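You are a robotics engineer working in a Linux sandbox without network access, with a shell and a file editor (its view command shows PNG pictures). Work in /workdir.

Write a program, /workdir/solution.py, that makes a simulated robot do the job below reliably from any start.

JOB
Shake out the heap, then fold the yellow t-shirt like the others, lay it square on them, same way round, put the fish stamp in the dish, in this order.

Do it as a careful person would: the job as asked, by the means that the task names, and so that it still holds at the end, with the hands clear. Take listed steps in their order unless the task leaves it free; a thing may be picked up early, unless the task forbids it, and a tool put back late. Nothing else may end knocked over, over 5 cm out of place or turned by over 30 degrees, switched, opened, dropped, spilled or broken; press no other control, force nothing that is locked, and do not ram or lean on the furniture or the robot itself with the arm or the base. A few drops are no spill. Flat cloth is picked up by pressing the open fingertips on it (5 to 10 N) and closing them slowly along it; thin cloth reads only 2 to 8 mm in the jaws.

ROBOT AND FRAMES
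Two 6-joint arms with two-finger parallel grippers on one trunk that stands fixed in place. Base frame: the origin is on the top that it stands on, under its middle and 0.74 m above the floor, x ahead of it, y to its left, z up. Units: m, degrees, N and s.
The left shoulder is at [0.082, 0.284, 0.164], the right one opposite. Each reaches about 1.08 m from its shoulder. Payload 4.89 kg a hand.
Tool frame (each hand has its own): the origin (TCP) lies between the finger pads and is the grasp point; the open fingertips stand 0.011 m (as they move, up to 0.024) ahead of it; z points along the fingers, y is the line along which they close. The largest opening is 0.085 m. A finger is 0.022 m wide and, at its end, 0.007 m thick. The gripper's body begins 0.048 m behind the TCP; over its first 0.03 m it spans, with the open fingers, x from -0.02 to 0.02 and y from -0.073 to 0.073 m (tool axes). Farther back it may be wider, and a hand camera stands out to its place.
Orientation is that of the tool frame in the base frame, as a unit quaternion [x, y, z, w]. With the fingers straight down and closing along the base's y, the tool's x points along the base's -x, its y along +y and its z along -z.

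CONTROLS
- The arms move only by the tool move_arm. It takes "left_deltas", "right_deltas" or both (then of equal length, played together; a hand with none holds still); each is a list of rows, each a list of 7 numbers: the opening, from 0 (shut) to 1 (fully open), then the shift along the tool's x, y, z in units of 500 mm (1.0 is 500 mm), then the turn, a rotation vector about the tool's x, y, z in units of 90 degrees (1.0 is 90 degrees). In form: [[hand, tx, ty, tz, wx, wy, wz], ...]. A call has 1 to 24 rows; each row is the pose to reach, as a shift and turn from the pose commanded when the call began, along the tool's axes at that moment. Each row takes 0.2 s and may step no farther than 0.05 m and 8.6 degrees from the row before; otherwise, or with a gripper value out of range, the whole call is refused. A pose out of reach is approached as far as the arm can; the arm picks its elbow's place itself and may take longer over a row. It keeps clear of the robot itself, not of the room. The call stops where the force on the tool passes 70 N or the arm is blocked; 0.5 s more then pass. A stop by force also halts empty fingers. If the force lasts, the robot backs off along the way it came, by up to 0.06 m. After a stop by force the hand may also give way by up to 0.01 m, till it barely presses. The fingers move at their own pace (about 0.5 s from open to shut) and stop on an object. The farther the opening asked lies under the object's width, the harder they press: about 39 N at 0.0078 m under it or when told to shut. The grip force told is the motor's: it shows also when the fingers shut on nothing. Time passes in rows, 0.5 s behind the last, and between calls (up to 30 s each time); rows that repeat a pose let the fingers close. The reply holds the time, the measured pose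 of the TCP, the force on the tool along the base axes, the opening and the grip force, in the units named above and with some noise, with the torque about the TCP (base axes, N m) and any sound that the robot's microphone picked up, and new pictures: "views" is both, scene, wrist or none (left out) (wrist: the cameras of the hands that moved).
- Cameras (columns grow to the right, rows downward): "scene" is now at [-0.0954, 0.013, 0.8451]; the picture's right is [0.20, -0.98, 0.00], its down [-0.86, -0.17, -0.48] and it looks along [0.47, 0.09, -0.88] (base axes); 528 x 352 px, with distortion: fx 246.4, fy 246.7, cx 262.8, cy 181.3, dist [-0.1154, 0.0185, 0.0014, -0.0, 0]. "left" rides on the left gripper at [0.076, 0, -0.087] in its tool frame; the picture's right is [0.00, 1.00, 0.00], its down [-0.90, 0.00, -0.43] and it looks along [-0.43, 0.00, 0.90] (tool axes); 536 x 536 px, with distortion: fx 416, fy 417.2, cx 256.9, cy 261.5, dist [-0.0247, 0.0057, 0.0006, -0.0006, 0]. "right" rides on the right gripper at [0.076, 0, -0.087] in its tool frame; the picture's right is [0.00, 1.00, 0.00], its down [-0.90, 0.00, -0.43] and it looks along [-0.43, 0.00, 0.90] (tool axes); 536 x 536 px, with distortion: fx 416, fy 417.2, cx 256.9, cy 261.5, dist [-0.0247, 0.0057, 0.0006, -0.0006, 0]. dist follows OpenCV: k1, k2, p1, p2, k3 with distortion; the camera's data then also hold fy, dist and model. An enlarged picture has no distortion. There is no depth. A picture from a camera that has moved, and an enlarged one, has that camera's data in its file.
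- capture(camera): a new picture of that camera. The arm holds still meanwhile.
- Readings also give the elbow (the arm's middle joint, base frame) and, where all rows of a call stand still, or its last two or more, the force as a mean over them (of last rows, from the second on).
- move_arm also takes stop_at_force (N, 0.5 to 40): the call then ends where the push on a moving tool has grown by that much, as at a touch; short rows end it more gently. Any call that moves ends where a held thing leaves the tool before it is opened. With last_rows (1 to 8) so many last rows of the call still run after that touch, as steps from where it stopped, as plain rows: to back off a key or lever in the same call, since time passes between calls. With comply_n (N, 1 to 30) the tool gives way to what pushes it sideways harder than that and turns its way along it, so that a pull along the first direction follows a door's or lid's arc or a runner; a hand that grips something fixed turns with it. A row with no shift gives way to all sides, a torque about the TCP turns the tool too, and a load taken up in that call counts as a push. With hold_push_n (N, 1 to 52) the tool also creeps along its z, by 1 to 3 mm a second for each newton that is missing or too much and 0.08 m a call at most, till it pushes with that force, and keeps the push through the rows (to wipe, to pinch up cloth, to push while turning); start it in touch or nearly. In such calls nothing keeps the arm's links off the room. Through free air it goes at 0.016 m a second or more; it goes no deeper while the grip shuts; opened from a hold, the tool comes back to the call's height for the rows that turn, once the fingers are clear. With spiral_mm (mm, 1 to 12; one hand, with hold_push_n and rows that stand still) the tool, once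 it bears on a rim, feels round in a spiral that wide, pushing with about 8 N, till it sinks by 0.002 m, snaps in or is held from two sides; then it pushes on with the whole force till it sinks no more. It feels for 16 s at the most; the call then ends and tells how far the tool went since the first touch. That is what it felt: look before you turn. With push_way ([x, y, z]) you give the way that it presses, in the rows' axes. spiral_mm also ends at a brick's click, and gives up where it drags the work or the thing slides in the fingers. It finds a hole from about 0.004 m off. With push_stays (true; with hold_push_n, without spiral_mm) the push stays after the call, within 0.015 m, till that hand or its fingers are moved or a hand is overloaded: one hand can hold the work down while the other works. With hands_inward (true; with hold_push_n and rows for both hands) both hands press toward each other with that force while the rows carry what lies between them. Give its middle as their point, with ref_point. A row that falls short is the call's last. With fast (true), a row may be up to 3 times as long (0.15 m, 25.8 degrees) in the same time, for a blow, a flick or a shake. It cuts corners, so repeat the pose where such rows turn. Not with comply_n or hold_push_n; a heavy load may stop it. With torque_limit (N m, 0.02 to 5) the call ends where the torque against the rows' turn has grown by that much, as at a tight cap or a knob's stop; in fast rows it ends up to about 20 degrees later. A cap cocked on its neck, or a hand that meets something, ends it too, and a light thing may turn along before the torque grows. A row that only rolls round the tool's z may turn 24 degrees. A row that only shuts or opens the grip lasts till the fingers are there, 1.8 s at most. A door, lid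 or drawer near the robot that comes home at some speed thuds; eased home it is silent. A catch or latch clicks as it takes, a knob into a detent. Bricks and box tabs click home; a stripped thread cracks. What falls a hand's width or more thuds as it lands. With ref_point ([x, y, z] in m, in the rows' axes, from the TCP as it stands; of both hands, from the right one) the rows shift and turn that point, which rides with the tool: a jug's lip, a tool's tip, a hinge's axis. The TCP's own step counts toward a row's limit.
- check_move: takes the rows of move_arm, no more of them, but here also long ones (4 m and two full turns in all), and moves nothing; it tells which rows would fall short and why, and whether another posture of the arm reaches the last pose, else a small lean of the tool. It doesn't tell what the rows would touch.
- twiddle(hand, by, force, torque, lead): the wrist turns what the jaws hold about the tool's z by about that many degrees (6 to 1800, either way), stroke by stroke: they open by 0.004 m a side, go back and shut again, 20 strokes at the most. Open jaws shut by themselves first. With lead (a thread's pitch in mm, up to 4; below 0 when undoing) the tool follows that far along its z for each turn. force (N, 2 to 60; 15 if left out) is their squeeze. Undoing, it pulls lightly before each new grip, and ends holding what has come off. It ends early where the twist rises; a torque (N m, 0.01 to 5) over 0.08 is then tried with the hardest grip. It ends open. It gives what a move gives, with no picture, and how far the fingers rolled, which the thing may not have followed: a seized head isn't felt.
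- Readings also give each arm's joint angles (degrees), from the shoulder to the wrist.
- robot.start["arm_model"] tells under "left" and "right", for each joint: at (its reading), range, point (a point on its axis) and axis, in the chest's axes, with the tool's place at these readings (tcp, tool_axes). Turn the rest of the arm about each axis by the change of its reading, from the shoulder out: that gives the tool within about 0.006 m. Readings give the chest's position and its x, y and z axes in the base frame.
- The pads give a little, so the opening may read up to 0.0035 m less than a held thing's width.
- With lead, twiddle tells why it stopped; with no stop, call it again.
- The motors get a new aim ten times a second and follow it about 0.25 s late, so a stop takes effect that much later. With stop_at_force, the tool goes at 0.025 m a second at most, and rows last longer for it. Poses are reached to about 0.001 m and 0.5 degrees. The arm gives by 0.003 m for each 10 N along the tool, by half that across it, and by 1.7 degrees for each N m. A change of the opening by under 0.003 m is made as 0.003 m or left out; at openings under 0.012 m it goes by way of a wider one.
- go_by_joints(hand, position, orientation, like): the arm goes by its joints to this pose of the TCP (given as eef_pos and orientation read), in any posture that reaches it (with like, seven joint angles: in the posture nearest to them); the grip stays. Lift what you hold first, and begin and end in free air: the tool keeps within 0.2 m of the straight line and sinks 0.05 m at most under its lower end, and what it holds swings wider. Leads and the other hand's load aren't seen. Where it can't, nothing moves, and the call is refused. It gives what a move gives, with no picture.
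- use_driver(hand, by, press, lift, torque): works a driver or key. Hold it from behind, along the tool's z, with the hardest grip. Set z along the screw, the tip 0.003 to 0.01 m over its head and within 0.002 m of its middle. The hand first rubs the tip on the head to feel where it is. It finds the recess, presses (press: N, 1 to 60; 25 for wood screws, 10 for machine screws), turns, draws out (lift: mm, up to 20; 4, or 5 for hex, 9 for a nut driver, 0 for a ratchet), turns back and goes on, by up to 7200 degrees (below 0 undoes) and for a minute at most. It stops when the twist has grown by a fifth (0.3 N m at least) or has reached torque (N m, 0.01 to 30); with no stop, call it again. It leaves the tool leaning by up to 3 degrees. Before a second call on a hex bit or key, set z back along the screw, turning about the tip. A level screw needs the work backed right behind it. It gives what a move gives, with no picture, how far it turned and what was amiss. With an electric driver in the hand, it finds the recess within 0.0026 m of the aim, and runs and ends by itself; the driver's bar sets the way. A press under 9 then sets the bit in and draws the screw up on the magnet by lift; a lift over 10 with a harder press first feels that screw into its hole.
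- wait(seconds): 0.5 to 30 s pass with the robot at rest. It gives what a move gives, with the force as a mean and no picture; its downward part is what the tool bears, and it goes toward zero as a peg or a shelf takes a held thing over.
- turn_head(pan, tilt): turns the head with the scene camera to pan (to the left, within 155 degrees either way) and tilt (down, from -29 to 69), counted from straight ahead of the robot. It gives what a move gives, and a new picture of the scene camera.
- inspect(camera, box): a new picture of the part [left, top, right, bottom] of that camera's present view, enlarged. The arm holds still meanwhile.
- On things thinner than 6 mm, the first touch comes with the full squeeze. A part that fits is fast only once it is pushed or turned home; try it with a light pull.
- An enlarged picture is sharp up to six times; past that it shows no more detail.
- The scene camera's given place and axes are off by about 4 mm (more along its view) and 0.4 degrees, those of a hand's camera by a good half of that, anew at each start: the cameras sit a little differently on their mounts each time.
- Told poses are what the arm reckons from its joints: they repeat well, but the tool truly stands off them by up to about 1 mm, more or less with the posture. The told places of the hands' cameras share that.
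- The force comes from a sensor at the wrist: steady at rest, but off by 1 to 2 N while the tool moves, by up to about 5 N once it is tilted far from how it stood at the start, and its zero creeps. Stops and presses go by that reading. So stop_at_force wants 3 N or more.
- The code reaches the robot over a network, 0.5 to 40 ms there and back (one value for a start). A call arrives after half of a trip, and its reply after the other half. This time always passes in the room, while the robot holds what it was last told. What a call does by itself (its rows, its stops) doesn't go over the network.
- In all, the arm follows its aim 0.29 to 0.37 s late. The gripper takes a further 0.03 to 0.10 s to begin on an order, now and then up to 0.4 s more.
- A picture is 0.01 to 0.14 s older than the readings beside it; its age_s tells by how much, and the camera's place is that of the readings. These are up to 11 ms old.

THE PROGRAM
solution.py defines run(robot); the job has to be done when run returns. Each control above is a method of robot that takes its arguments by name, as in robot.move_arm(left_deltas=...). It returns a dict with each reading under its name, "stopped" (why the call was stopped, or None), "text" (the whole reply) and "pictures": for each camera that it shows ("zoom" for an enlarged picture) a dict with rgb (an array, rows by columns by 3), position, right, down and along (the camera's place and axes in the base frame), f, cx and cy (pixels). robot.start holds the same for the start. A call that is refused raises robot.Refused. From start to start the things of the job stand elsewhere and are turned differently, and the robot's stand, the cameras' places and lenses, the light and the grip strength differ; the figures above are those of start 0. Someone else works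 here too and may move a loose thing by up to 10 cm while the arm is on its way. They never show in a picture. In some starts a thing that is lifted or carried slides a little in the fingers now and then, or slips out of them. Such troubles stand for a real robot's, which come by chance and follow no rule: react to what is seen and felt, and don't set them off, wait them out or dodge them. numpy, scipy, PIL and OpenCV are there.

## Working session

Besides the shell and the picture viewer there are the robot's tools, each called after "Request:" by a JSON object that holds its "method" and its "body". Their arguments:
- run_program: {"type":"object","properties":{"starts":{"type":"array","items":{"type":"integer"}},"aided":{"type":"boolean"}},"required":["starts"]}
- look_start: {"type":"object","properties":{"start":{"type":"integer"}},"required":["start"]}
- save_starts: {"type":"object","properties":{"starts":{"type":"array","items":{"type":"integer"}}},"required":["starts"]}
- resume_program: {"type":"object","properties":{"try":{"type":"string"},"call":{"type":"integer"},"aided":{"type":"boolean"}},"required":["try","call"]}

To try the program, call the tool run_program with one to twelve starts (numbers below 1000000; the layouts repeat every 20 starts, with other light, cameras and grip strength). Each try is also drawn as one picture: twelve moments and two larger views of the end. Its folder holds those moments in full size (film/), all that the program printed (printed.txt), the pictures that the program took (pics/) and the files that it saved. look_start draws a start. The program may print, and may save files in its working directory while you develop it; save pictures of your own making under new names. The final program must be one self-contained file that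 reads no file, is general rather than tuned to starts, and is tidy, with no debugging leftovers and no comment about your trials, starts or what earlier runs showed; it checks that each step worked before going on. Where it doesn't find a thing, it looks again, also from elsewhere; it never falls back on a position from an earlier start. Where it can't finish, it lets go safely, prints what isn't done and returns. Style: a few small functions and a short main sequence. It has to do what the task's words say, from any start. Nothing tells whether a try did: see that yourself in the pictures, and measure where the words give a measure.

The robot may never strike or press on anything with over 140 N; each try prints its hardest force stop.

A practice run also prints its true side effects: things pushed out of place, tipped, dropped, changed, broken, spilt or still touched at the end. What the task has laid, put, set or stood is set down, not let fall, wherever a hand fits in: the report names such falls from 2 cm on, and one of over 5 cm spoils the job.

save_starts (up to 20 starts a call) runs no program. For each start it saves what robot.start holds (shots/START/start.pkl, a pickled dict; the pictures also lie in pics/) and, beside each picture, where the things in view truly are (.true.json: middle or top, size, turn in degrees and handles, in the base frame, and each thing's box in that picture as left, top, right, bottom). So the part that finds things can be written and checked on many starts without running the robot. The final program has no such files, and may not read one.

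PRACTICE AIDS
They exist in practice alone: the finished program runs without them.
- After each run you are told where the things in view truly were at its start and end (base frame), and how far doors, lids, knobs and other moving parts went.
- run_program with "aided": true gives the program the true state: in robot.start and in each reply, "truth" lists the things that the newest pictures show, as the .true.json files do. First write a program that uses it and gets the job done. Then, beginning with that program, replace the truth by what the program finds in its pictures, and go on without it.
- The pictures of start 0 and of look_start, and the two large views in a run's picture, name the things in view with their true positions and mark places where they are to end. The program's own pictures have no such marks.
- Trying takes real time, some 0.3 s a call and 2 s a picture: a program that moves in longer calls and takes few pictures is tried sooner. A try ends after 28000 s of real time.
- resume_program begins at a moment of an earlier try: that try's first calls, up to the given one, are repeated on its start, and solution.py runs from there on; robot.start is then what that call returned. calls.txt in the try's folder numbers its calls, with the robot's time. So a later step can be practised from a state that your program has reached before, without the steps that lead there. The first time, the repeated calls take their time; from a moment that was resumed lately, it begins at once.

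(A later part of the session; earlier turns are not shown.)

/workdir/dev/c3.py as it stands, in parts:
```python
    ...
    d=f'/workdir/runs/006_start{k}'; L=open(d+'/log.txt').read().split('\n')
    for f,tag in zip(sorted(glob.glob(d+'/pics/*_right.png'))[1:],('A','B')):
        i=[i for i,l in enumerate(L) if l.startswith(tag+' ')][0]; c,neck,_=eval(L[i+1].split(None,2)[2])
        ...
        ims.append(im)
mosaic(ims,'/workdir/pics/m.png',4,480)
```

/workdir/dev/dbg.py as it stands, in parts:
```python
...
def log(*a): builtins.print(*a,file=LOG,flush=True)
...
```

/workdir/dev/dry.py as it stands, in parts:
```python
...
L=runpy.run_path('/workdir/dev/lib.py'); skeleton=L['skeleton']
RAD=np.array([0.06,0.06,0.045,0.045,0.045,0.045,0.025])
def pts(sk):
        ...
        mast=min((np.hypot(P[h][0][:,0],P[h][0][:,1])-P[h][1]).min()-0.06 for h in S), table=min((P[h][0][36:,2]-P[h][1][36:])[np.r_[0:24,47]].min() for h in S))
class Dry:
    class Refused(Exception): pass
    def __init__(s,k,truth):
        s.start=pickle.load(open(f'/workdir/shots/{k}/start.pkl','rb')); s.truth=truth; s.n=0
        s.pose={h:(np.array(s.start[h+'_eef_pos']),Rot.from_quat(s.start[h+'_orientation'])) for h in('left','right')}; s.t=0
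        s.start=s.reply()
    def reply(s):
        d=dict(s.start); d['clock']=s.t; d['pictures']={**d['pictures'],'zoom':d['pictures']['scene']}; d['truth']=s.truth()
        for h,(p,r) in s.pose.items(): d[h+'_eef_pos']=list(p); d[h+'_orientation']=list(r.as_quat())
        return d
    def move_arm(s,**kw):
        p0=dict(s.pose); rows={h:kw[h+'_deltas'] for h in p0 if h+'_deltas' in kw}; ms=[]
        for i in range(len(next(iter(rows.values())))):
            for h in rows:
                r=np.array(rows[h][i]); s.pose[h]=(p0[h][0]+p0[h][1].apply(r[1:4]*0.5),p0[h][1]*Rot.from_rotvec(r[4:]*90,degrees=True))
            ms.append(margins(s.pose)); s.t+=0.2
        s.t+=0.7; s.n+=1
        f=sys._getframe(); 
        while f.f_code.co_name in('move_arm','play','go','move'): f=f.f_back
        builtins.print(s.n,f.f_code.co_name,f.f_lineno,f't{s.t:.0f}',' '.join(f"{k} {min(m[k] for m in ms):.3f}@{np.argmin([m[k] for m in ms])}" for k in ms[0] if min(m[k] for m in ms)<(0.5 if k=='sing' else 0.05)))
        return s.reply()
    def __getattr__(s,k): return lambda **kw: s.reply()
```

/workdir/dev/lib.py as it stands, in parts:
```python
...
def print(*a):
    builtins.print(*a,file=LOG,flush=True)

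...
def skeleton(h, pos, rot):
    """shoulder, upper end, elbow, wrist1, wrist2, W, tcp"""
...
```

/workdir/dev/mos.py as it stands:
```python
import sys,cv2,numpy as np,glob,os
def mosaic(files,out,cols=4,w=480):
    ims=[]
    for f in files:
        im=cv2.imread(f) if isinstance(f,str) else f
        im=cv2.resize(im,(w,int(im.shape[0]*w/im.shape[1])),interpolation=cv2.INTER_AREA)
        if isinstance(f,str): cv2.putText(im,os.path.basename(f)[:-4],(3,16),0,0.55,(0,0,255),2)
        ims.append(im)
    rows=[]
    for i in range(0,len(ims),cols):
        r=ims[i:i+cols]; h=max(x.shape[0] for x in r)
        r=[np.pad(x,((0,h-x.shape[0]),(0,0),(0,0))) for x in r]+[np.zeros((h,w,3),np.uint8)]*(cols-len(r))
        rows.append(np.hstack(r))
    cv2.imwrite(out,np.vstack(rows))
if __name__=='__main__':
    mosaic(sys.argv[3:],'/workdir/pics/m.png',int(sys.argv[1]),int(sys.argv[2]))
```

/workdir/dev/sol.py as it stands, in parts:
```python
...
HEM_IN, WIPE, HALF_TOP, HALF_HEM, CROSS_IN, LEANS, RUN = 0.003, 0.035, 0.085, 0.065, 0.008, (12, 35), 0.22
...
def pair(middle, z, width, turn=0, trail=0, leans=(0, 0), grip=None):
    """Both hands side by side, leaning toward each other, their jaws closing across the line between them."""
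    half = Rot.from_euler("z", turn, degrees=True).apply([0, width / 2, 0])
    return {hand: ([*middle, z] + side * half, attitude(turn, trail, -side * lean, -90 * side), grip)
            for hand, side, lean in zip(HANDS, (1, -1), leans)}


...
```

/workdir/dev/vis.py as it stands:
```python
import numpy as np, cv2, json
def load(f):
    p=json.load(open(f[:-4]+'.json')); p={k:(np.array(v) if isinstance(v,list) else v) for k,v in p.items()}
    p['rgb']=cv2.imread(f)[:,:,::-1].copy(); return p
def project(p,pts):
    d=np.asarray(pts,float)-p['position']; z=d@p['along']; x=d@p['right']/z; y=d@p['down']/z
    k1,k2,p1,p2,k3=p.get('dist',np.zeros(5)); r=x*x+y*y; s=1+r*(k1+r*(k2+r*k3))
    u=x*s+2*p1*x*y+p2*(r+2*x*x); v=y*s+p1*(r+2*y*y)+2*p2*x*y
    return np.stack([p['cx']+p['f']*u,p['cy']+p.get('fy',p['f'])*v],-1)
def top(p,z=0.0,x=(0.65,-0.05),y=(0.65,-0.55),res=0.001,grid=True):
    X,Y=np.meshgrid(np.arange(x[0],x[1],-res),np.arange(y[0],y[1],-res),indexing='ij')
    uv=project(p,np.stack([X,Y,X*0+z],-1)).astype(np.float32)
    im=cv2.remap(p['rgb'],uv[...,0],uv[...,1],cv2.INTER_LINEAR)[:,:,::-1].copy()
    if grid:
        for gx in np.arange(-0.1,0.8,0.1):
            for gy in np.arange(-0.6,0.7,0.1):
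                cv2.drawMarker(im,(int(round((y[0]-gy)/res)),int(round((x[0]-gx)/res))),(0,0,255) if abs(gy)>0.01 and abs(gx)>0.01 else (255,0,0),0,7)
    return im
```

```bash
cd /workdir; cat > dev/lg.py <<'E'
import sys,re,glob
for f in sorted(glob.glob(f'/workdir/runs/{sys.argv[1]}*/log.txt'),key=lambda f:(f[14:17],int(re.search(r'start(\d+)',f)[1]))):
    print('##',f.split('/')[-2],end=' '); txt=open(f).read(); body,_,exc=txt.partition('!! EXC')
    for l in body.split('\n'):
        if l.startswith(('VAR','NOTE')): print(l.replace("'",""),end='; '); continue
        g=re.findall(r' g([\d.]+)/(\d+)',l)
        if g and l.split()[1].endswith('pinch') and float(g[0][0])<20: print(l.split()[0],l.split()[1].split('/')[-2],'/'.join(x[0] for x in g),end='; ')
        if '!!' in l and 'grown by' not in l: print(l.split()[0],l.split()[1],l[l.index('!!'):][:230],end='; ')
    print(re.findall(r' r(\d+)',body)[-1:],exc.strip().split('\n')[-1][:200])
E
python3 dev/lg.py 009; tail -12 runs/009_start0/log.txt | cut -c1-250
```

```text
## 009_start0 VAR 0 {HALF_HEM: 0.08, HEM_IN: 0.004, WIPE: 0.035}; 7 spread 4.9/2.9; 9 spread !! stopped in row 4 (left hand): the force on the tool changed by as much as was asked; the commanded pose now lies on the row's line, as far along as the tool got ["stopped in row 4 (left hand): the force on the tool changed by a; 16 lay_flat 2.3/1.6; 25 find_cloth/survey !! None ['left hand out of reach, approached as far as the arm can: row 1 (row 1: joint 6 at its end (1 is at the shoulder); short by 0.004 m and 2.0 degrees)']; ['570'] <run_path>.Failed: a pose was out of reach
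## 009_start1 VAR 1 {HALF_HEM: 0.062, HEM_IN: -0.003, WIPE: 0}; 7 spread 4.8/3.7; 9 spread !! stopped in row 4 (right hand): the force on the tool changed by as much as was asked; the commanded pose now lies on the row's line, as far along as the tool got ["stopped in row 4 (right hand): the force on the tool changed by; 16 lay_flat 2.3/2.1; 24 find_cloth/survey !! None ['left hand out of reach, approached as far as the arm can: row 2 (row 2: joint 6 at its end (1 is at the shoulder); short by 0.017 m and 7.0 degrees)']; ['547'] <run_path>.Failed: a pose was out of reach
## 009_start2 VAR 2 {HALF_HEM: 0.045, HEM_IN: 0.004, WIPE: 0.035}; 7 spread 3.5/4.5; 9 spread !! stopped in row 4 (right hand): the force on the tool changed by as much as was asked; the commanded pose now lies on the row's line, as far along as the tool got ["stopped in row 4 (right hand): the force on the tool changed by; 16 lay_flat 3.2/2.9; 27 tuck 4.0/5.6; 31 tuck 6.4/2.9; 40 stack 2.9/2.9; ['857'] 
## 009_start3 VAR 3 {HALF_HEM: 0.08, HEM_IN: -0.003, WIPE: 0.035}; 7 spread 3.0/4.1; 9 spread !! stopped in row 4 (right hand): the force on the tool changed by as much as was asked; the commanded pose now lies on the row's line, as far along as the tool got ["stopped in row 4 (right hand): the force on the tool changed by; 16 lay_flat 1.5/1.5; 21 lay_flat !! None ['left hand out of reach, approached as far as the arm can: row 16 (row 16: the arm would meet the other arm; short by 0.025 m and 2.0 degrees)']; ['481'] <run_path>.Failed: a pose was out of reach
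## 009_start4 VAR 4 {HALF_HEM: 0.062, HEM_IN: -0.003, WIPE: 0.035}; 7 spread 5.1/2.6; 9 spread !! stopped in row 4 (right hand): the force on the tool changed by as much as was asked; the commanded pose now lies on the row's line, as far along as the tool got ["stopped in row 4 (right hand): the force on the tool changed by; 16 lay_flat 1.9/1.6; 25 find_cloth/survey !! None ['left hand out of reach, approached as far as the arm can: row 1 (row 1: joint 6 at its end (1 is at the shoulder); short by 0.005 m and 2.0 degrees)']; ['589'] <run_path>.Failed: a pose was out of reach
## 009_start5 VAR 5 {HALF_HEM: 0.045, HEM_IN: -0.008, WIPE: 0}; 7 spread 3.2/2.4; 9 spread !! stopped in row 4 (right hand): the force on the tool changed by as much as was asked; the commanded pose now lies on the row's line, as far along as the tool got ["stopped in row 4 (right hand): the force on the tool changed by; 16 lay_flat 2.4/1.5; 24 find_cloth/survey !! None ['left hand out of reach, approached as far as the arm can: row 2 (row 2: joint 6 at its end (1 is at the shoulder); short by 0.017 m and 7.0 degrees)']; ['563'] <run_path>.Failed: a pose was out of reach
## 009_start6 VAR 6 {HALF_HEM: 0.08, HEM_IN: 0.004, WIPE: 0.035}; 7 spread 2.8/4.1; 9 spread !! stopped in row 4 (left hand): the force on the tool changed by as much as was asked; the commanded pose now lies on the row's line, as far along as the tool got ["stopped in row 4 (left hand): the force on the tool changed by a; 16 lay_flat 2.8/2.8; 21 lay_flat !! None ['left hand out of reach, approached as far as the arm can: row 17 (row 17: the arm would meet the other arm; short by 0.026 m and 2.0 degrees)']; ['564'] <run_path>.Failed: a pose was out of reach
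## 009_start7 VAR 7 {HALF_HEM: 0.062, HEM_IN: -0.003, WIPE: 0.035}; 7 spread 3.2/4.5; 9 spread !! stopped in row 4 (left hand): the force on the tool changed by as much as was asked; the commanded pose now lies on the row's line, as far along as the tool got ["stopped in row 4 (left hand): the force on the tool changed by a; 16 lay_flat 1.9/1.6; 27 tuck 3.5/3.2; 31 tuck 4.0/3.2; 40 stack 4.0/2.4; ['818'] 
## 009_start8 VAR 8 {HALF_HEM: 0.045, HEM_IN: 0.008, WIPE: 0.035}; 7 spread 4.9/3.2; 9 spread !! stopped in row 4 (left hand): the force on the tool changed by as much as was asked; the commanded pose now lies on the row's line, as far along as the tool got ["stopped in row 4 (left hand): the force on the tool changed by a; 16 lay_flat 2.9/2.9; 25 find_cloth/survey !! None ['left hand out of reach, approached as far as the arm can: row 1 (row 1: joint 6 at its end (1 is at the shoulder); short by 0.008 m and 4.0 degrees)']; ['569'] <run_path>.Failed: a pose was out of reach
## 009_start9 VAR 9 {HALF_HEM: 0.08, HEM_IN: -0.003, WIPE: 0.035}; 7 spread 3.1/4.1; 9 spread !! stopped in row 4 (left hand): the force on the tool changed by as much as was asked; the commanded pose now lies on the row's line, as far along as the tool got ["stopped in row 4 (left hand): the force on the tool changed by a; 16 lay_flat 1.7/1.7; 27 tuck 3.1/5.5; 31 tuck 3.1/3.1; 40 stack 7.7/1.9; ['883'] 
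## 009_start10 VAR 10 {HALF_HEM: 0.062, HEM_IN: 0.001, WIPE: 0}; 7 spread 6.1/3.6; 9 spread !! stopped in row 4 (left hand): the force on the tool changed by as much as was asked; the commanded pose now lies on the row's line, as far along as the tool got ["stopped in row 4 (left hand): the force on the tool changed by a; 16 lay_flat 2.5/2.2; 24 find_cloth/survey !! None ['left hand out of reach, approached as far as the arm can: row 2 (row 2: joint 6 at its end (1 is at the shoulder); short by 0.015 m and 6.0 degrees)']; ['604'] <run_path>.Failed: a pose was out of reach
## 009_start11 VAR 11 {HALF_HEM: 0.045, HEM_IN: 0.001, WIPE: 0.035}; 7 spread 4.1/3.3; 9 spread !! stopped in row 4 (right hand): the force on the tool changed by as much as was asked; the commanded pose now lies on the row's line, as far along as the tool got ["stopped in row 4 (right hand): the force on the tool changed by; 16 lay_flat 2.2/2.2; 25 find_cloth/survey !! None ['left hand out of reach, approached as far as the arm can: row 2 (row 2: joint 6 at its end (1 is at the shoulder); short by 0.019 m and 8.0 degrees)']; ['564'] <run_path>.Failed: a pose was out of reach
  File "solution.py", line 172, in survey
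    arms.go(way, way)
    ~~~~~~~^^^^^^^^^^
  File "solution.py", line 101, in go
    self.play({h: [join(parts) for join, parts in zip((np.vstack, Rot.concatenate, np.vstack), zip(*legs[h]))]
    ~~~~~~~~~^^^^^^^^^^^^^^^^^^^^^^^^^^^^^^^^^^^^^^^^^^^^^^^^^^^^^^^^^^^^^^^^^^^^^^^^^^^^^^^^^^^^^^^^^^^^^^^^^
               for h in hands}, options)
               ^^^^^^^^^^^^^^^^^^^^^^^^^
  File "solution.py", line 120, in play
    raise Failed(self.state["stopped"] or "a pose was out of reach")
<run_path>.Failed: a pose was out of reach
```

```bash
cd /workdir && cat > dev/show.py <<'E'
"""show.py RUN 'r2,r3,l-1' cols width [starts]"""
from vis import *; from mos import mosaic; import glob,sys,re
ims=[]
for d in sorted(glob.glob(f'/workdir/runs/{sys.argv[1]}*'),key=lambda d:(d[14:17],int(re.search(r'start(\d+)',d)[1]))):
    k=re.search(r'start(\d+)',d)[1]
    if len(sys.argv)>5 and k not in sys.argv[5].split(','): continue
    for w in sys.argv[2].split(','):
        fs=[f for f in sorted(glob.glob(d+'/pics/*_'+{'r':'right','l':'left','z':'zoom','s':'scene'}[w[0].lower()]+'.png')) if '/000_' not in f]
        try: fs=eval('fs[%s]'%w[1:])
        except IndexError: continue
        for f in ([fs] if isinstance(fs,str) else fs):
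            im=top(load(f),x=(0.66,0.12),y=(0.2,-0.38),res=0.001) if w[0]=='r' else top(load(f),z=0.06,x=(0.54,0.18),y=(0.62,0.233),res=0.000667) if w[0]=='l' else cv2.imread(f)
            cv2.putText(im,k+':'+f.split('/')[-1][:3],(5,30),0,1,(255,0,0),2); ims.append(im)
mosaic(ims,'/workdir/pics/m.png',int(sys.argv[3]),int(sys.argv[4]))
E
sed -i "s/'grown by' not in l/'as was asked' not in l/" dev/lg.py; python3 dev/show.py 009 r2,r3 6 320
```

```text
(no output)
```

View /workdir/pics/m.png

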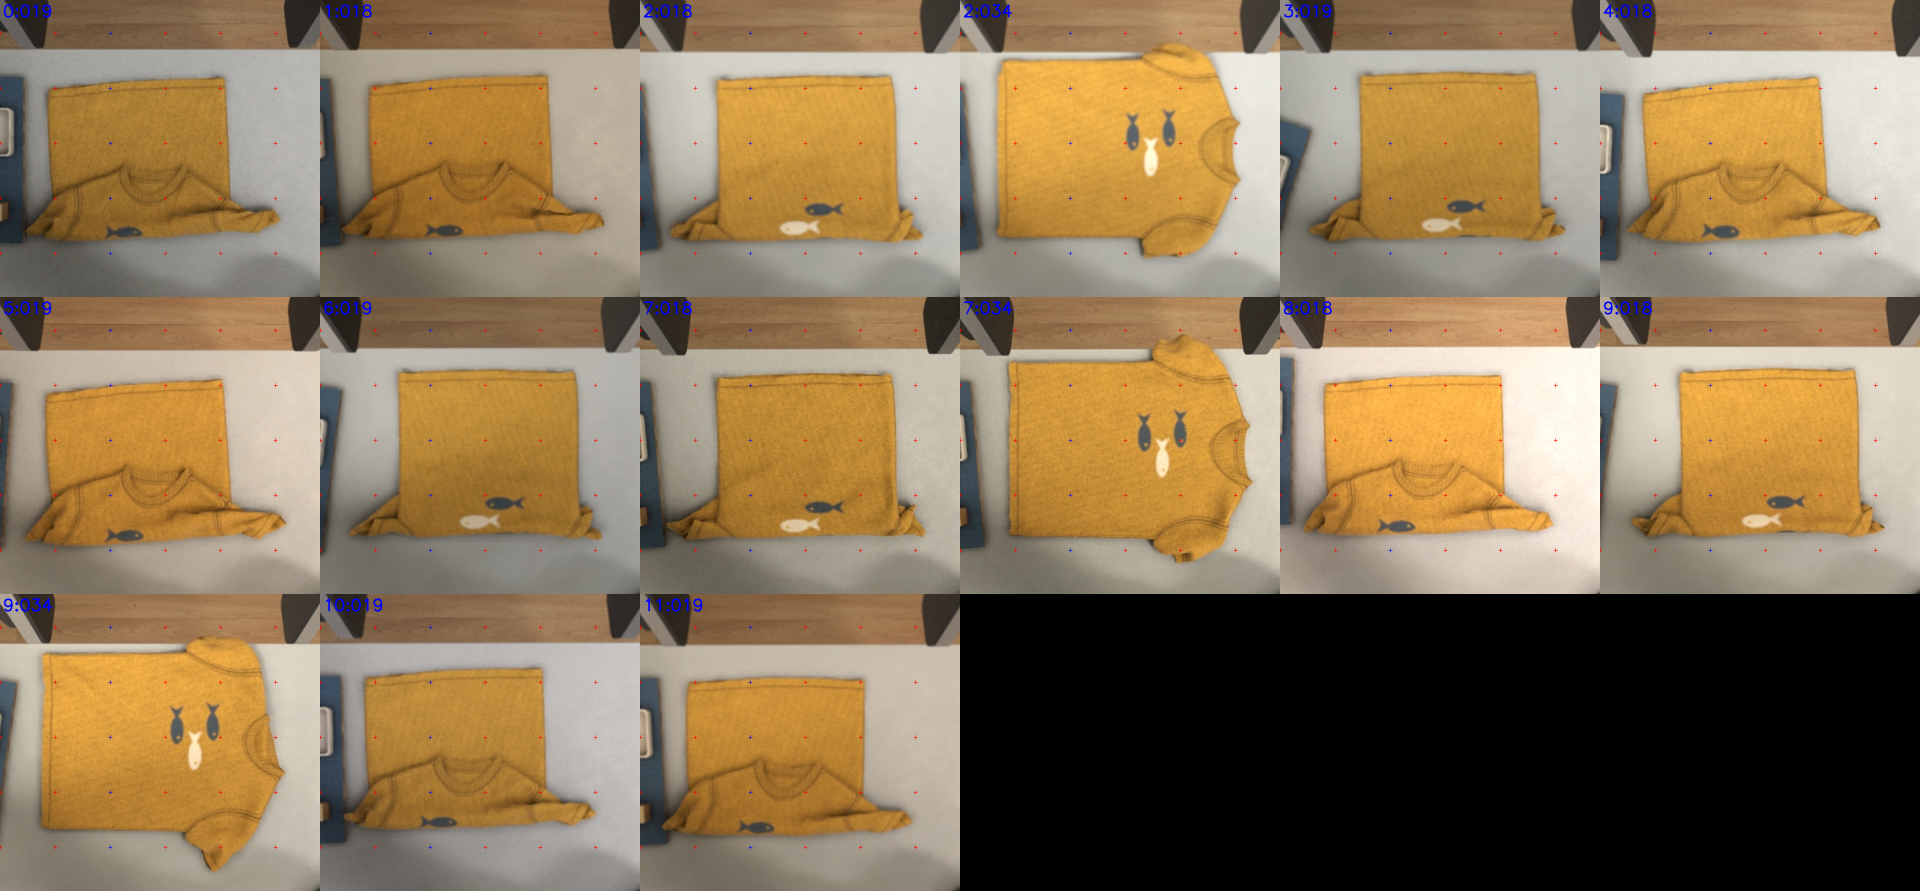

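```bash
cd /workdir && python3 dev/show.py 009 r4,l1,l2 3 440 2,7,9; cp pics/m.png pics/m1.png; python3 - <<'E'
import sys; sys.path.insert(0,'dev')
from mos import mosaic; import cv2,glob
ims=[]
for s in (0,1,4,5,8,10,11):
    im=cv2.imread(sorted(glob.glob(f'runs/009_start{s}/film/*'))[-1]); h,w=im.shape[:2]; ims.append(cv2.resize(im[int(h*.42):int(h*.8),int(w*.38):int(w*.7)],None,fx=3,fy=3,interpolation=cv2.INTER_CUBIC))
print(im.shape); mosaic(ims,'pics/m.png',4,380)
E
for s in 2 7 9; do grep -E "^(3[6-9]|4[0-9]) " runs/009_start$s/log.txt | grep TRUE | sed -E 's/F\[[^]]*\]//g' | cut -c1-240; done
```

```text
(400, 640, 3)
36 finish/find_cloth/survey capture tNone r721 TRUE [[0.343, 0.116, 0.016], [0.392, 0.121, 0.001], [0.341, -0.197, 0.008], [0.444, -0.182, 0.001]] [0.389, -0.278, 0.002] 0.43 0.029
37 finish/find_pile/find_cloth/survey  t86.5 r723 |[0.3668, 0.3797, 0.4227]  g85.1/0 |[0.428, -0.0996, 0.4925]  g85.1/0 TRUE [[0.343, 0.116, 0.016], [0.392, 0.121, 0.001], [0.341, -0.197, 0.008], [0.444, -0.182, 0.001]] [0.389, -0.278, 0.00
38 finish/find_pile/find_cloth/survey capture tNone r724 TRUE [[0.343, 0.116, 0.016], [0.392, 0.121, 0.001], [0.341, -0.197, 0.008], [0.444, -0.182, 0.001]] [0.389, -0.278, 0.002] 0.43 0.029
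39 finish/stack/pinch  t92.1 r729 |[0.3055, -0.062, 0.086]  g48.3/0 |[0.4657, -0.0639, 0.0845]  g47.2/0 TRUE [[0.343, 0.116, 0.016], [0.392, 0.121, 0.001], [0.341, -0.197, 0.008], [0.444, -0.182, 0.001]] [0.389, -0.278, 0.002] 0.43 0.029
40 finish/stack/pinch  t94.8 r744 |[0.3053, -0.0621, 0.0267]  g2.9/27 |[0.4665, -0.0635, 0.0262]  g2.9/6 TRUE [[0.338, 0.105, 0.014], [0.386, 0.113, 0.001], [0.341, -0.193, 0.009], [0.445, -0.179, 0.001]] [0.393, -0.276, 0.002] 0.42 0.027
41 finish/stack  t100.4 r800 |[0.4171, 0.3246, 0.3357]  g1.9/27 |[0.3933, 0.1759, 0.3341]  g2.4/6 TRUE [[0.412, 0.21, 0.102], [0.429, 0.288, 0.125], [0.425, 0.308, 0.148], [0.403, 0.17, 0.118]] [0.378, 0.253, 0.087] 0.14 0.325
42 finish/stack  t102.5 r814 |[0.2413, 0.4932, 0.3032]  g1.9/27 |[0.2616, 0.3422, 0.3016]  g2.4/6 TRUE [[0.254, 0.392, 0.077], [0.222, 0.468, 0.096], [0.215, 0.487, 0.12], [0.268, 0.354, 0.094]] [0.215, 0.428, 0.068] 0.14 0.297
43 finish/stack  t106.0 r841 |[0.4345, 0.5172, 0.0801]  g2.4/27 |[0.4575, 0.366, 0.0779]  g2.9/6 TRUE [[0.266, 0.393, 0.073], [0.259, 0.484, 0.058], [0.263, 0.506, 0.067], [0.276, 0.344, 0.057]] [0.217, 0.409, 0.039] 0.31 0.093
44 finish/stack/let_go  t107.6 r853 |[0.4588, 0.5285, 0.1693]  g25.3/0 |[0.4807, 0.3455, 0.1627]  g25.6/0 TRUE [[0.263, 0.393, 0.07], [0.257, 0.486, 0.056], [0.26, 0.506, 0.063], [0.274, 0.345, 0.053]] [0.216, 0.409, 0.034] 0.31 0.094
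45 finish/find_pile/find_cloth/survey  t111.1 r855 |[0.3669, 0.3798, 0.4225]  g84.8/0 |[0.4278, -0.0999, 0.493]  g85.1/0 TRUE [[0.263, 0.393, 0.07], [0.257, 0.486, 0.056], [0.26, 0.506, 0.063], [0.274, 0.345, 0.053]] [0.216, 0.409, 0.034] 0
46 finish/find_pile/find_cloth/survey capture tNone r857 TRUE [[0.263, 0.393, 0.07], [0.257, 0.486, 0.056], [0.26, 0.506, 0.063], [0.274, 0.345, 0.053]] [0.216, 0.409, 0.034] 0.31 0.094
36 finish/find_cloth/survey capture tNone r673 TRUE [[0.355, 0.109, 0.002], [0.37, 0.108, 0.008], [0.369, -0.216, 0.013], [0.379, -0.205, 0.005]] [0.376, -0.304, 0.007] 0.45 0.033
37 finish/find_pile/find_cloth/survey  t84.2 r673 |[0.3685, 0.3809, 0.4225]  g85.1/0 |[0.4258, -0.1001, 0.4926]  g85.1/0 TRUE [[0.355, 0.109, 0.002], [0.37, 0.108, 0.008], [0.369, -0.216, 0.013], [0.379, -0.205, 0.005]] [0.376, -0.304, 0.00
38 finish/find_pile/find_cloth/survey capture tNone r674 TRUE [[0.355, 0.109, 0.002], [0.37, 0.108, 0.008], [0.369, -0.216, 0.013], [0.379, -0.205, 0.005]] [0.376, -0.304, 0.007] 0.45 0.033
39 finish/stack/pinch  t89.6 r679 |[0.296, -0.0858, 0.0868]  g46.4/0 |[0.4534, -0.0861, 0.0843]  g47.2/0 TRUE [[0.355, 0.109, 0.002], [0.37, 0.108, 0.008], [0.369, -0.216, 0.013], [0.379, -0.205, 0.005]] [0.376, -0.304, 0.007] 0.45 0.033
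40 finish/stack/pinch  t92.2 r695 |[0.2965, -0.0863, 0.0269]  g4.0/17 |[0.4536, -0.0867, 0.0271]  g2.4/6 TRUE [[0.354, 0.106, 0.002], [0.367, 0.103, 0.007], [0.373, -0.202, 0.013], [0.383, -0.193, 0.004]] [0.386, -0.289, 0.006] 0.42 0.032
41 finish/stack  t97.8 r761 |[0.4209, 0.3204, 0.3357]  g2.9/14 |[0.39, 0.1707, 0.3339]  g2.4/6 TRUE [[0.404, 0.184, 0.099], [0.422, 0.326, 0.114], [0.398, 0.256, 0.151], [0.396, 0.2, 0.131]] [0.374, 0.259, 0.096] 0.14 0.328
42 finish/stack  t100.0 r775 |[0.2481, 0.4827, 0.3026]  g2.9/14 |[0.2586, 0.3288, 0.3008]  g2.4/5 TRUE [[0.271, 0.345, 0.073], [0.243, 0.501, 0.088], [0.249, 0.437, 0.125], [0.258, 0.36, 0.109]] [0.239, 0.427, 0.072] 0.13 0.298
43 finish/stack  t103.4 r803 |[0.4434, 0.5029, 0.0787]  g3.2/15 |[0.4554, 0.3508, 0.0764]  g2.4/6 TRUE [[0.278, 0.348, 0.057], [0.268, 0.509, 0.053], [0.275, 0.439, 0.058], [0.284, 0.358, 0.075]] [0.223, 0.413, 0.044] 0.31 0.092
44 finish/stack/let_go  t105.0 r813 |[0.4675, 0.5144, 0.1697]  g25.3/0 |[0.4785, 0.3306, 0.1622]  g25.6/0 TRUE [[0.277, 0.349, 0.056], [0.266, 0.509, 0.053], [0.274, 0.439, 0.056], [0.281, 0.358, 0.073]] [0.224, 0.414, 0.04] 0.31 0.093
45 finish/find_pile/find_cloth/survey  t108.5 r817 |[0.3687, 0.3815, 0.4226]  g85.1/0 |[0.4254, -0.1005, 0.4926]  g85.1/0 TRUE [[0.277, 0.349, 0.056], [0.266, 0.509, 0.053], [0.274, 0.439, 0.057], [0.281, 0.358, 0.073]] [0.224, 0.414, 0.04]
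46 finish/find_pile/find_cloth/survey capture tNone r818 TRUE [[0.277, 0.349, 0.056], [0.266, 0.509, 0.053], [0.274, 0.439, 0.057], [0.281, 0.358, 0.073]] [0.224, 0.414, 0.04] 0.31 0.093
36 finish/find_cloth/survey capture tNone r750 TRUE [[0.41, 0.147, 0.002], [0.334, 0.113, 0.002], [0.317, -0.233, 0.016], [0.429, -0.187, 0.004]] [0.38, -0.297, 0.009] 0.47 0.032
37 finish/find_pile/find_cloth/survey  t87.7 r751 |[0.368, 0.3803, 0.4225]  g85.2/0 |[0.4277, -0.0993, 0.4925]  g85.2/0 TRUE [[0.41, 0.147, 0.002], [0.334, 0.113, 0.002], [0.317, -0.233, 0.016], [0.429, -0.187, 0.004]] [0.38, -0.297, 0.009]
38 finish/find_pile/find_cloth/survey capture tNone r752 TRUE [[0.41, 0.147, 0.002], [0.334, 0.113, 0.002], [0.317, -0.233, 0.016], [0.429, -0.187, 0.004]] [0.38, -0.297, 0.009] 0.47 0.032
39 finish/stack/pinch  t93.2 r758 |[0.2769, -0.066, 0.0449]  g46.1/0 |[0.4309, -0.09, 0.0447]  g47.3/0 TRUE [[0.41, 0.147, 0.002], [0.334, 0.113, 0.002], [0.317, -0.233, 0.016], [0.429, -0.187, 0.004]] [0.38, -0.297, 0.009] 0.47 0.032
40 finish/stack/pinch  t95.8 r779 |[0.2772, -0.067, 0.0284]  g7.7/6 |[0.4315, -0.0904, 0.0259]  g1.9/35 TRUE [[0.411, 0.137, 0.002], [0.317, 0.093, 0.002], [0.307, -0.22, 0.013], [0.429, -0.186, 0.003]] [0.368, -0.292, 0.008] 0.46 0.034
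41 finish/stack  t101.2 r821 |[0.4295, 0.3665, 0.3343]  g4.1/35 |[0.3928, 0.2177, 0.3305]  g1.9/34 TRUE [[0.379, 0.211, 0.082], [0.418, 0.38, 0.143], [0.403, 0.351, 0.16], [0.386, 0.248, 0.103]] [0.363, 0.283, 0.098] 0.13 0.332
42 finish/stack  t103.1 r833 |[0.3092, 0.5227, 0.304]  g4.1/35 |[0.2877, 0.3702, 0.2993]  g1.9/35 TRUE [[0.239, 0.371, 0.058], [0.284, 0.546, 0.118], [0.273, 0.519, 0.142], [0.244, 0.408, 0.08]] [0.22, 0.445, 0.079] 0.15 0.302
43 finish/stack  t106.6 r862 |[0.5041, 0.4993, 0.0812]  g4.3/35 |[0.4836, 0.3459, 0.0756]  g1.9/35 TRUE [[0.263, 0.371, 0.03], [0.377, 0.555, 0.052], [0.342, 0.51, 0.059], [0.272, 0.399, 0.052]] [0.266, 0.427, 0.049] 0.31 0.096
44 finish/stack/let_go  t108.7 r878 |[0.53, 0.5037, 0.1714]  g25.2/0 |[0.5018, 0.3204, 0.1603]  g25.9/0 TRUE [[0.265, 0.369, 0.028], [0.374, 0.554, 0.05], [0.34, 0.507, 0.059], [0.273, 0.395, 0.051]] [0.266, 0.423, 0.047] 0.31 0.098
45 finish/find_pile/find_cloth/survey  t112.1 r882 |[0.3679, 0.3807, 0.423]  g85.2/0 |[0.4273, -0.0988, 0.4923]  g84.7/0 TRUE [[0.265, 0.369, 0.028], [0.374, 0.554, 0.05], [0.34, 0.507, 0.059], [0.273, 0.395, 0.051]] [0.266, 0.423, 0.047] 0
46 finish/find_pile/find_cloth/survey capture tNone r883 TRUE [[0.265, 0.369, 0.028], [0.374, 0.554, 0.05], [0.34, 0.507, 0.059], [0.273, 0.395, 0.051]] [0.266, 0.423, 0.047] 0.31 0.099
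```

View /workdir/pics/m1.png

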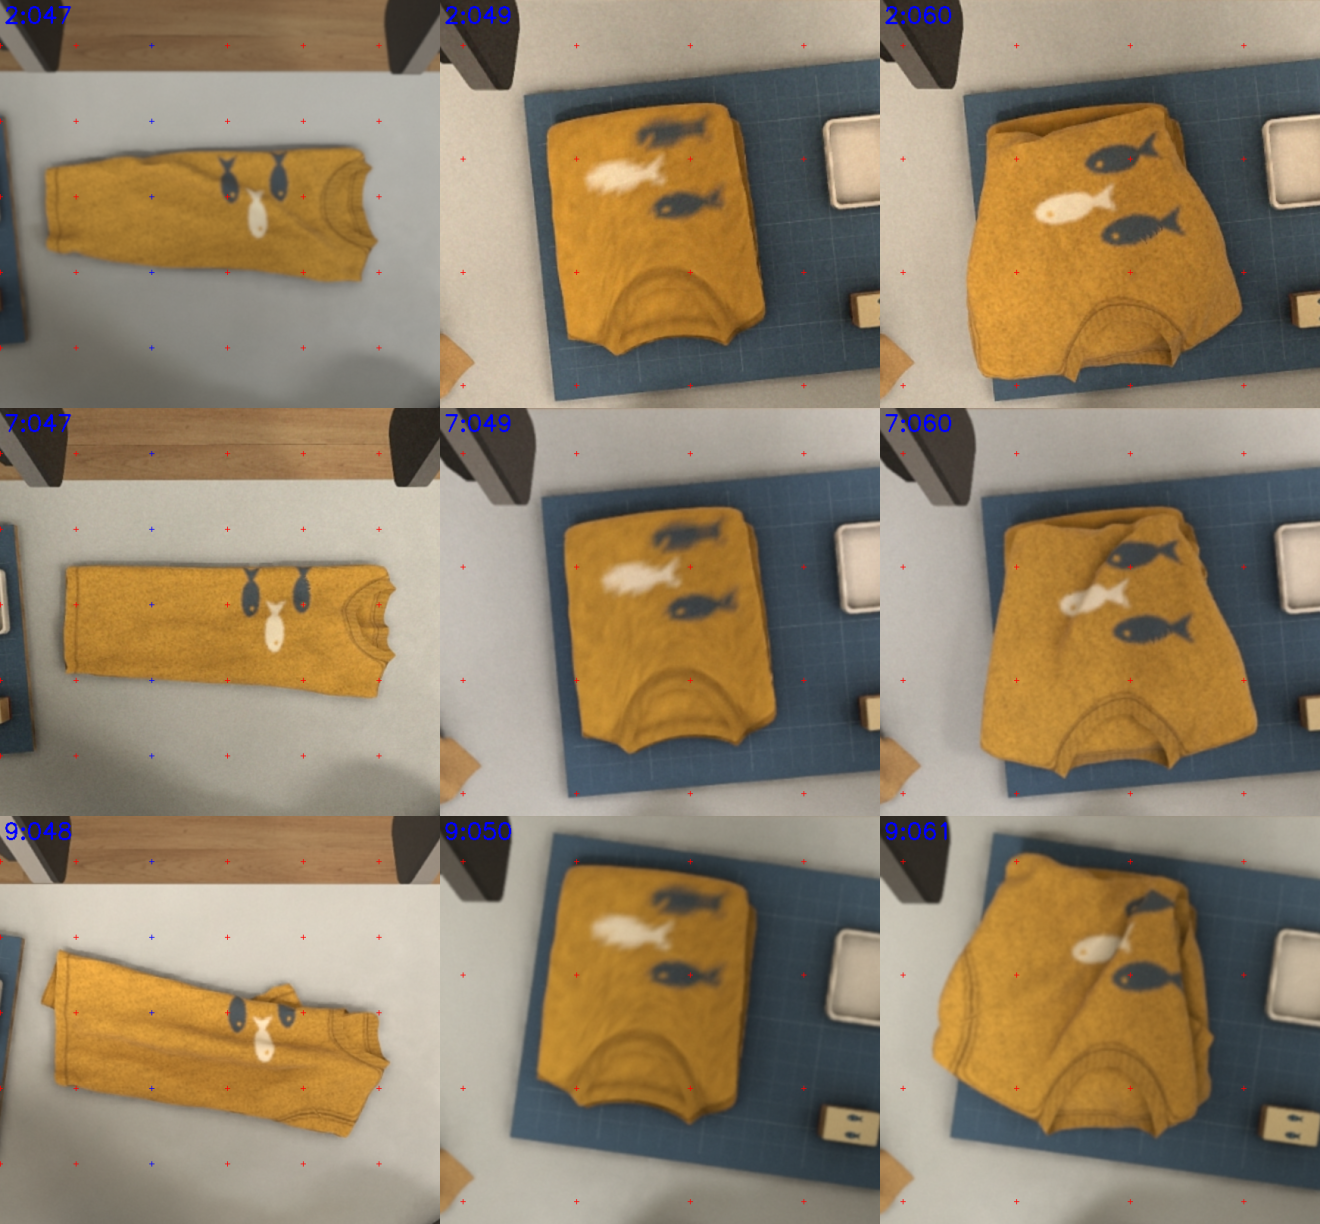

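View /workdir/pics/m.png

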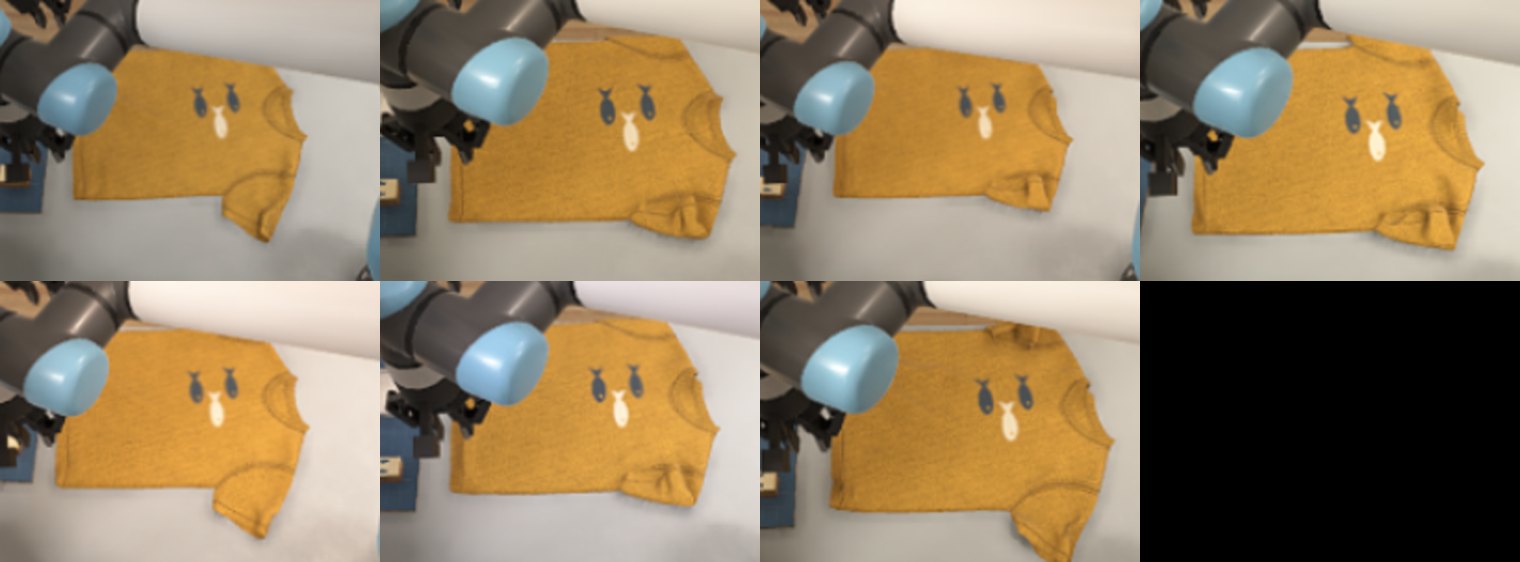

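```bash
cd /workdir && python3 - <<'E'
s=open('dev/dry.py').read()
a=s.index('RAD=np.array'); b=s.index('class Dry')
s=s[:a]+'''def un(v): return v/np.linalg.norm(v)
def pts(h,sk,pos,rot):
    sh,ue,el,w1,P,W=sk[:6]; base=np.array([0.06,0.42 if h=='left' else -0.42,0.164]); n=un(base-sh); a5=un(W-P); z=rot.apply([0,0,1]); T=lambda *v:pos+rot.apply(v)
    caps=[(base-[0,0,0.12],base+[0,0,0.02],0.06),(sh-0.02*n,sh+0.1*n,0.06),(sh,ue,0.05),(ue-0.01*n,ue+0.11*n,0.055),(el,w1,0.04),(w1-0.02*n,P,0.04),(P-0.02*a5,W,0.04),(W-0.02*z,W+0.14*z,0.04),
      (T(0,-0.04,-0.07),T(0,0.04,-0.07),0.025),(T(0,0,-0.07),T(0,0,0.01),0.014),(T(0.04,0,-0.11),T(0.08,0,-0.1),0.025)]
    t=np.linspace(0,1,12)[:,None]
    return np.vstack([a*(1-t)+b*t for a,b,r in caps]),np.repeat([c[2] for c in caps],12)
def j6(sk,rot):
    a5=un(sk[5]-sk[4]); return np.degrees(np.arccos(np.clip(-a5@rot.apply([1,0,0]),-1,1)))
def margins(pose):
    S={h:skeleton(h,*pose[h]) for h in pose}; P={h:pts(h,S[h][0],*pose[h]) for h in S}
    dist=lambda a,b:(np.linalg.norm(a[0][:,None]-b[0][None],axis=2)-a[1][:,None]-b[1][None]).min()
    return dict(wall=min(S[h][0][1:3,0].min() for h in S)+0.15, reach=0.817-max(S[h][1] for h in S), sing=min(S[h][2] for h in S)/10,
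        arms=dist(P['left'],P['right']), own=min(dist((P[h][0][:36],P[h][1][:36]),(P[h][0][60:],P[h][1][60:])) for h in S),
        mast=min((np.hypot(P[h][0][:,0],P[h][0][:,1])-P[h][1]).min()-0.06 for h in S), table=min((P[h][0][:,2]-P[h][1])[np.r_[60:96,131]].min() for h in S),
        j6=min(175-j6(S[h][0],pose[h][1]) for h in S)/500)
'''+s[b:]
s=s.replace("('move_arm','play','go','move')","('move_arm','play','go','move','f')").replace("(0.5 if k=='sing' else 0.05)","0.035")
open('dev/dry.py','w').write(s)
E
grep -E "^(21) " runs/009_start[36]/log.txt | cut -c1-170
cat > /tmp/w.py <<'E'
import sys; sys.path.insert(0,'/workdir/dev')
from dry import *; import sol
def M(w): return margins({h:(p-r.apply([0,0,0.024]),r) for h,(p,r,_) in w.items()})
f=lambda m:{k:round(float(v),3) for k,v in m.items() if v<0.04}
w=L['pair'](0.2,0.417,0.3,0.156,7,-50,lean=(22,33)); print('007/2',f(margins({'left':w['left'][:2],'right':(np.array([0.221,0.3408,0.3074]),w['right'][1])})))
for y in (-0.2,-0.24,-0.28,-0.32,-0.36): print(y,f(M(sol.pair((0.393,y),0.44,0.29,90,-55))))
def scan(name,fn):
    R=[(min(M(fn((a,b))).values()),a,b) for a in range(-20,51,5) for b in range(-20,51,5)]
    ok=sorted([r for r in R if r[0]>0.018],key=lambda r:r[1]**2+r[2]**2)[:2]+[max(R)]
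    print(name,[((a,b),f(M(fn((a,b))))) for m,a,b in ok])
for t in (-90,90):
  for y,z in ((-0.30,0),(-0.27,0.06),(-0.1,0.16),(0.1,0)): scan((t,y,z),lambda l:sol.pair((0.37,y),z,0.15,t,0,l))
for c,t in (((0.24,0.42),7),((0.24,0.42),-5),((0.27,0.46),-17),((0.31,0.43),0),((0.245,0.40),10)):
  for tr in (-20,-35): scan((c,t,tr),lambda l:sol.pair(c,0.06,0.15,t,tr,l))
E
python3 /tmp/w.py
```

```text
runs/009_start3/log.txt:21 lay_flat  t47.2 r481 |[0.2527, -0.2532, 0.4566] F[1.7, -0.8, 0.7] g1.5/36 |[0.5403, -0.2799, 0.4509] F[-1.0, 2.5, 0.3] g1.5/36 TRUE [[0.547, -0
runs/009_start6/log.txt:21 lay_flat  t46.9 r564 |[0.2512, -0.2699, 0.4507] F[-0.8, -2.0, -1.9] g2.8/41 |[0.5388, -0.2966, 0.4459] F[-1.1, -1.8, 2.0] g2.4/41 TRUE [[0.551,
007/2 {'arms': 0.011}
-0.2 {'arms': 0.038}
-0.24 {'arms': 0.033}
-0.28 {'arms': 0.032}
-0.32 {'arms': 0.029}
-0.36 {'arms': 0.027}
(-90, -0.3, 0) [((0, 0), {'arms': 0.039}), ((-5, 0), {'arms': 0.022, 'mast': 0.038}), ((15, -5), {})]
(-90, -0.27, 0.06) [((0, 0), {'wall': 0.024, 'arms': 0.037}), ((-5, 0), {'wall': 0.024, 'arms': 0.021}), ((20, -10), {})]
(-90, -0.1, 0.16) [((0, 0), {'arms': 0.02}), ((0, 5), {'arms': 0.035}), ((15, 0), {})]
(-90, 0.1, 0) [((5, 5), {'arms': 0.019, 'j6': 0.036}), ((0, 10), {'arms': 0.019, 'j6': 0.038}), ((0, 20), {'j6': 0.038})]
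(90, -0.3, 0) [((0, 10), {'arms': -0.002, 'mast': -0.005, 'j6': -0.006})]
(90, -0.27, 0.06) [((35, -20), {'arms': -0.004, 'mast': 0.002, 'j6': -0.004})]
(90, -0.1, 0.16) [((5, 5), {'arms': 0.019, 'j6': 0.036}), ((10, 0), {'arms': 0.019, 'j6': 0.038}), ((20, 0), {'j6': 0.038})]
(90, 0.1, 0) [((0, 0), {'arms': 0.02}), ((0, 5), {'arms': 0.032}), ((15, 5), {})]
((0.24, 0.42), 7, -20) [((-20, 20), {'arms': 0.029, 'mast': 0.02}), ((-20, 25), {'arms': 0.027, 'mast': 0.025}), ((50, 50), {'arms': 0.035})]
((0.24, 0.42), 7, -35) [((0, 0), {'arms': 0.035, 'mast': 0.021}), ((-5, 0), {'arms': 0.035, 'mast': 0.021}), ((-20, 45), {})]
((0.24, 0.42), -5, -20) [((-20, 20), {'arms': 0.018, 'mast': 0.019})]
((0.24, 0.42), -5, -35) [((0, 5), {'arms': 0.032, 'mast': 0.019}), ((-5, 5), {'mast': 0.019}), ((-20, 40), {'mast': 0.039})]
((0.27, 0.46), -17, -20) [((-10, 30), {'arms': 0.013, 'mast': 0.008})]
((0.27, 0.46), -17, -35) [((0, 0), {'arms': 0.032, 'mast': 0.018}), ((0, 5), {'mast': 0.019}), ((5, 30), {'arms': 0.03, 'mast': 0.024})]
((0.31, 0.43), 0, -20) [((0, 0), {'mast': 0.019}), ((-5, 0), {'arms': 0.028, 'mast': 0.019}), ((5, 50), {})]
((0.31, 0.43), 0, -35) [((0, 0), {'reach': 0.032}), ((-5, 0), {'reach': 0.032, 'arms': 0.036}), ((20, 40), {})]
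((0.245, 0.4), 10, -20) [((-10, 15), {'arms': 0.021, 'mast': 0.021}), ((-15, 15), {'arms': 0.033, 'mast': 0.021}), ((45, 50), {})]
((0.245, 0.4), 10, -35) [((0, 0), {'mast': 0.025}), ((-5, 0), {'arms': 0.039, 'mast': 0.025}), ((-15, 45), {})]
```

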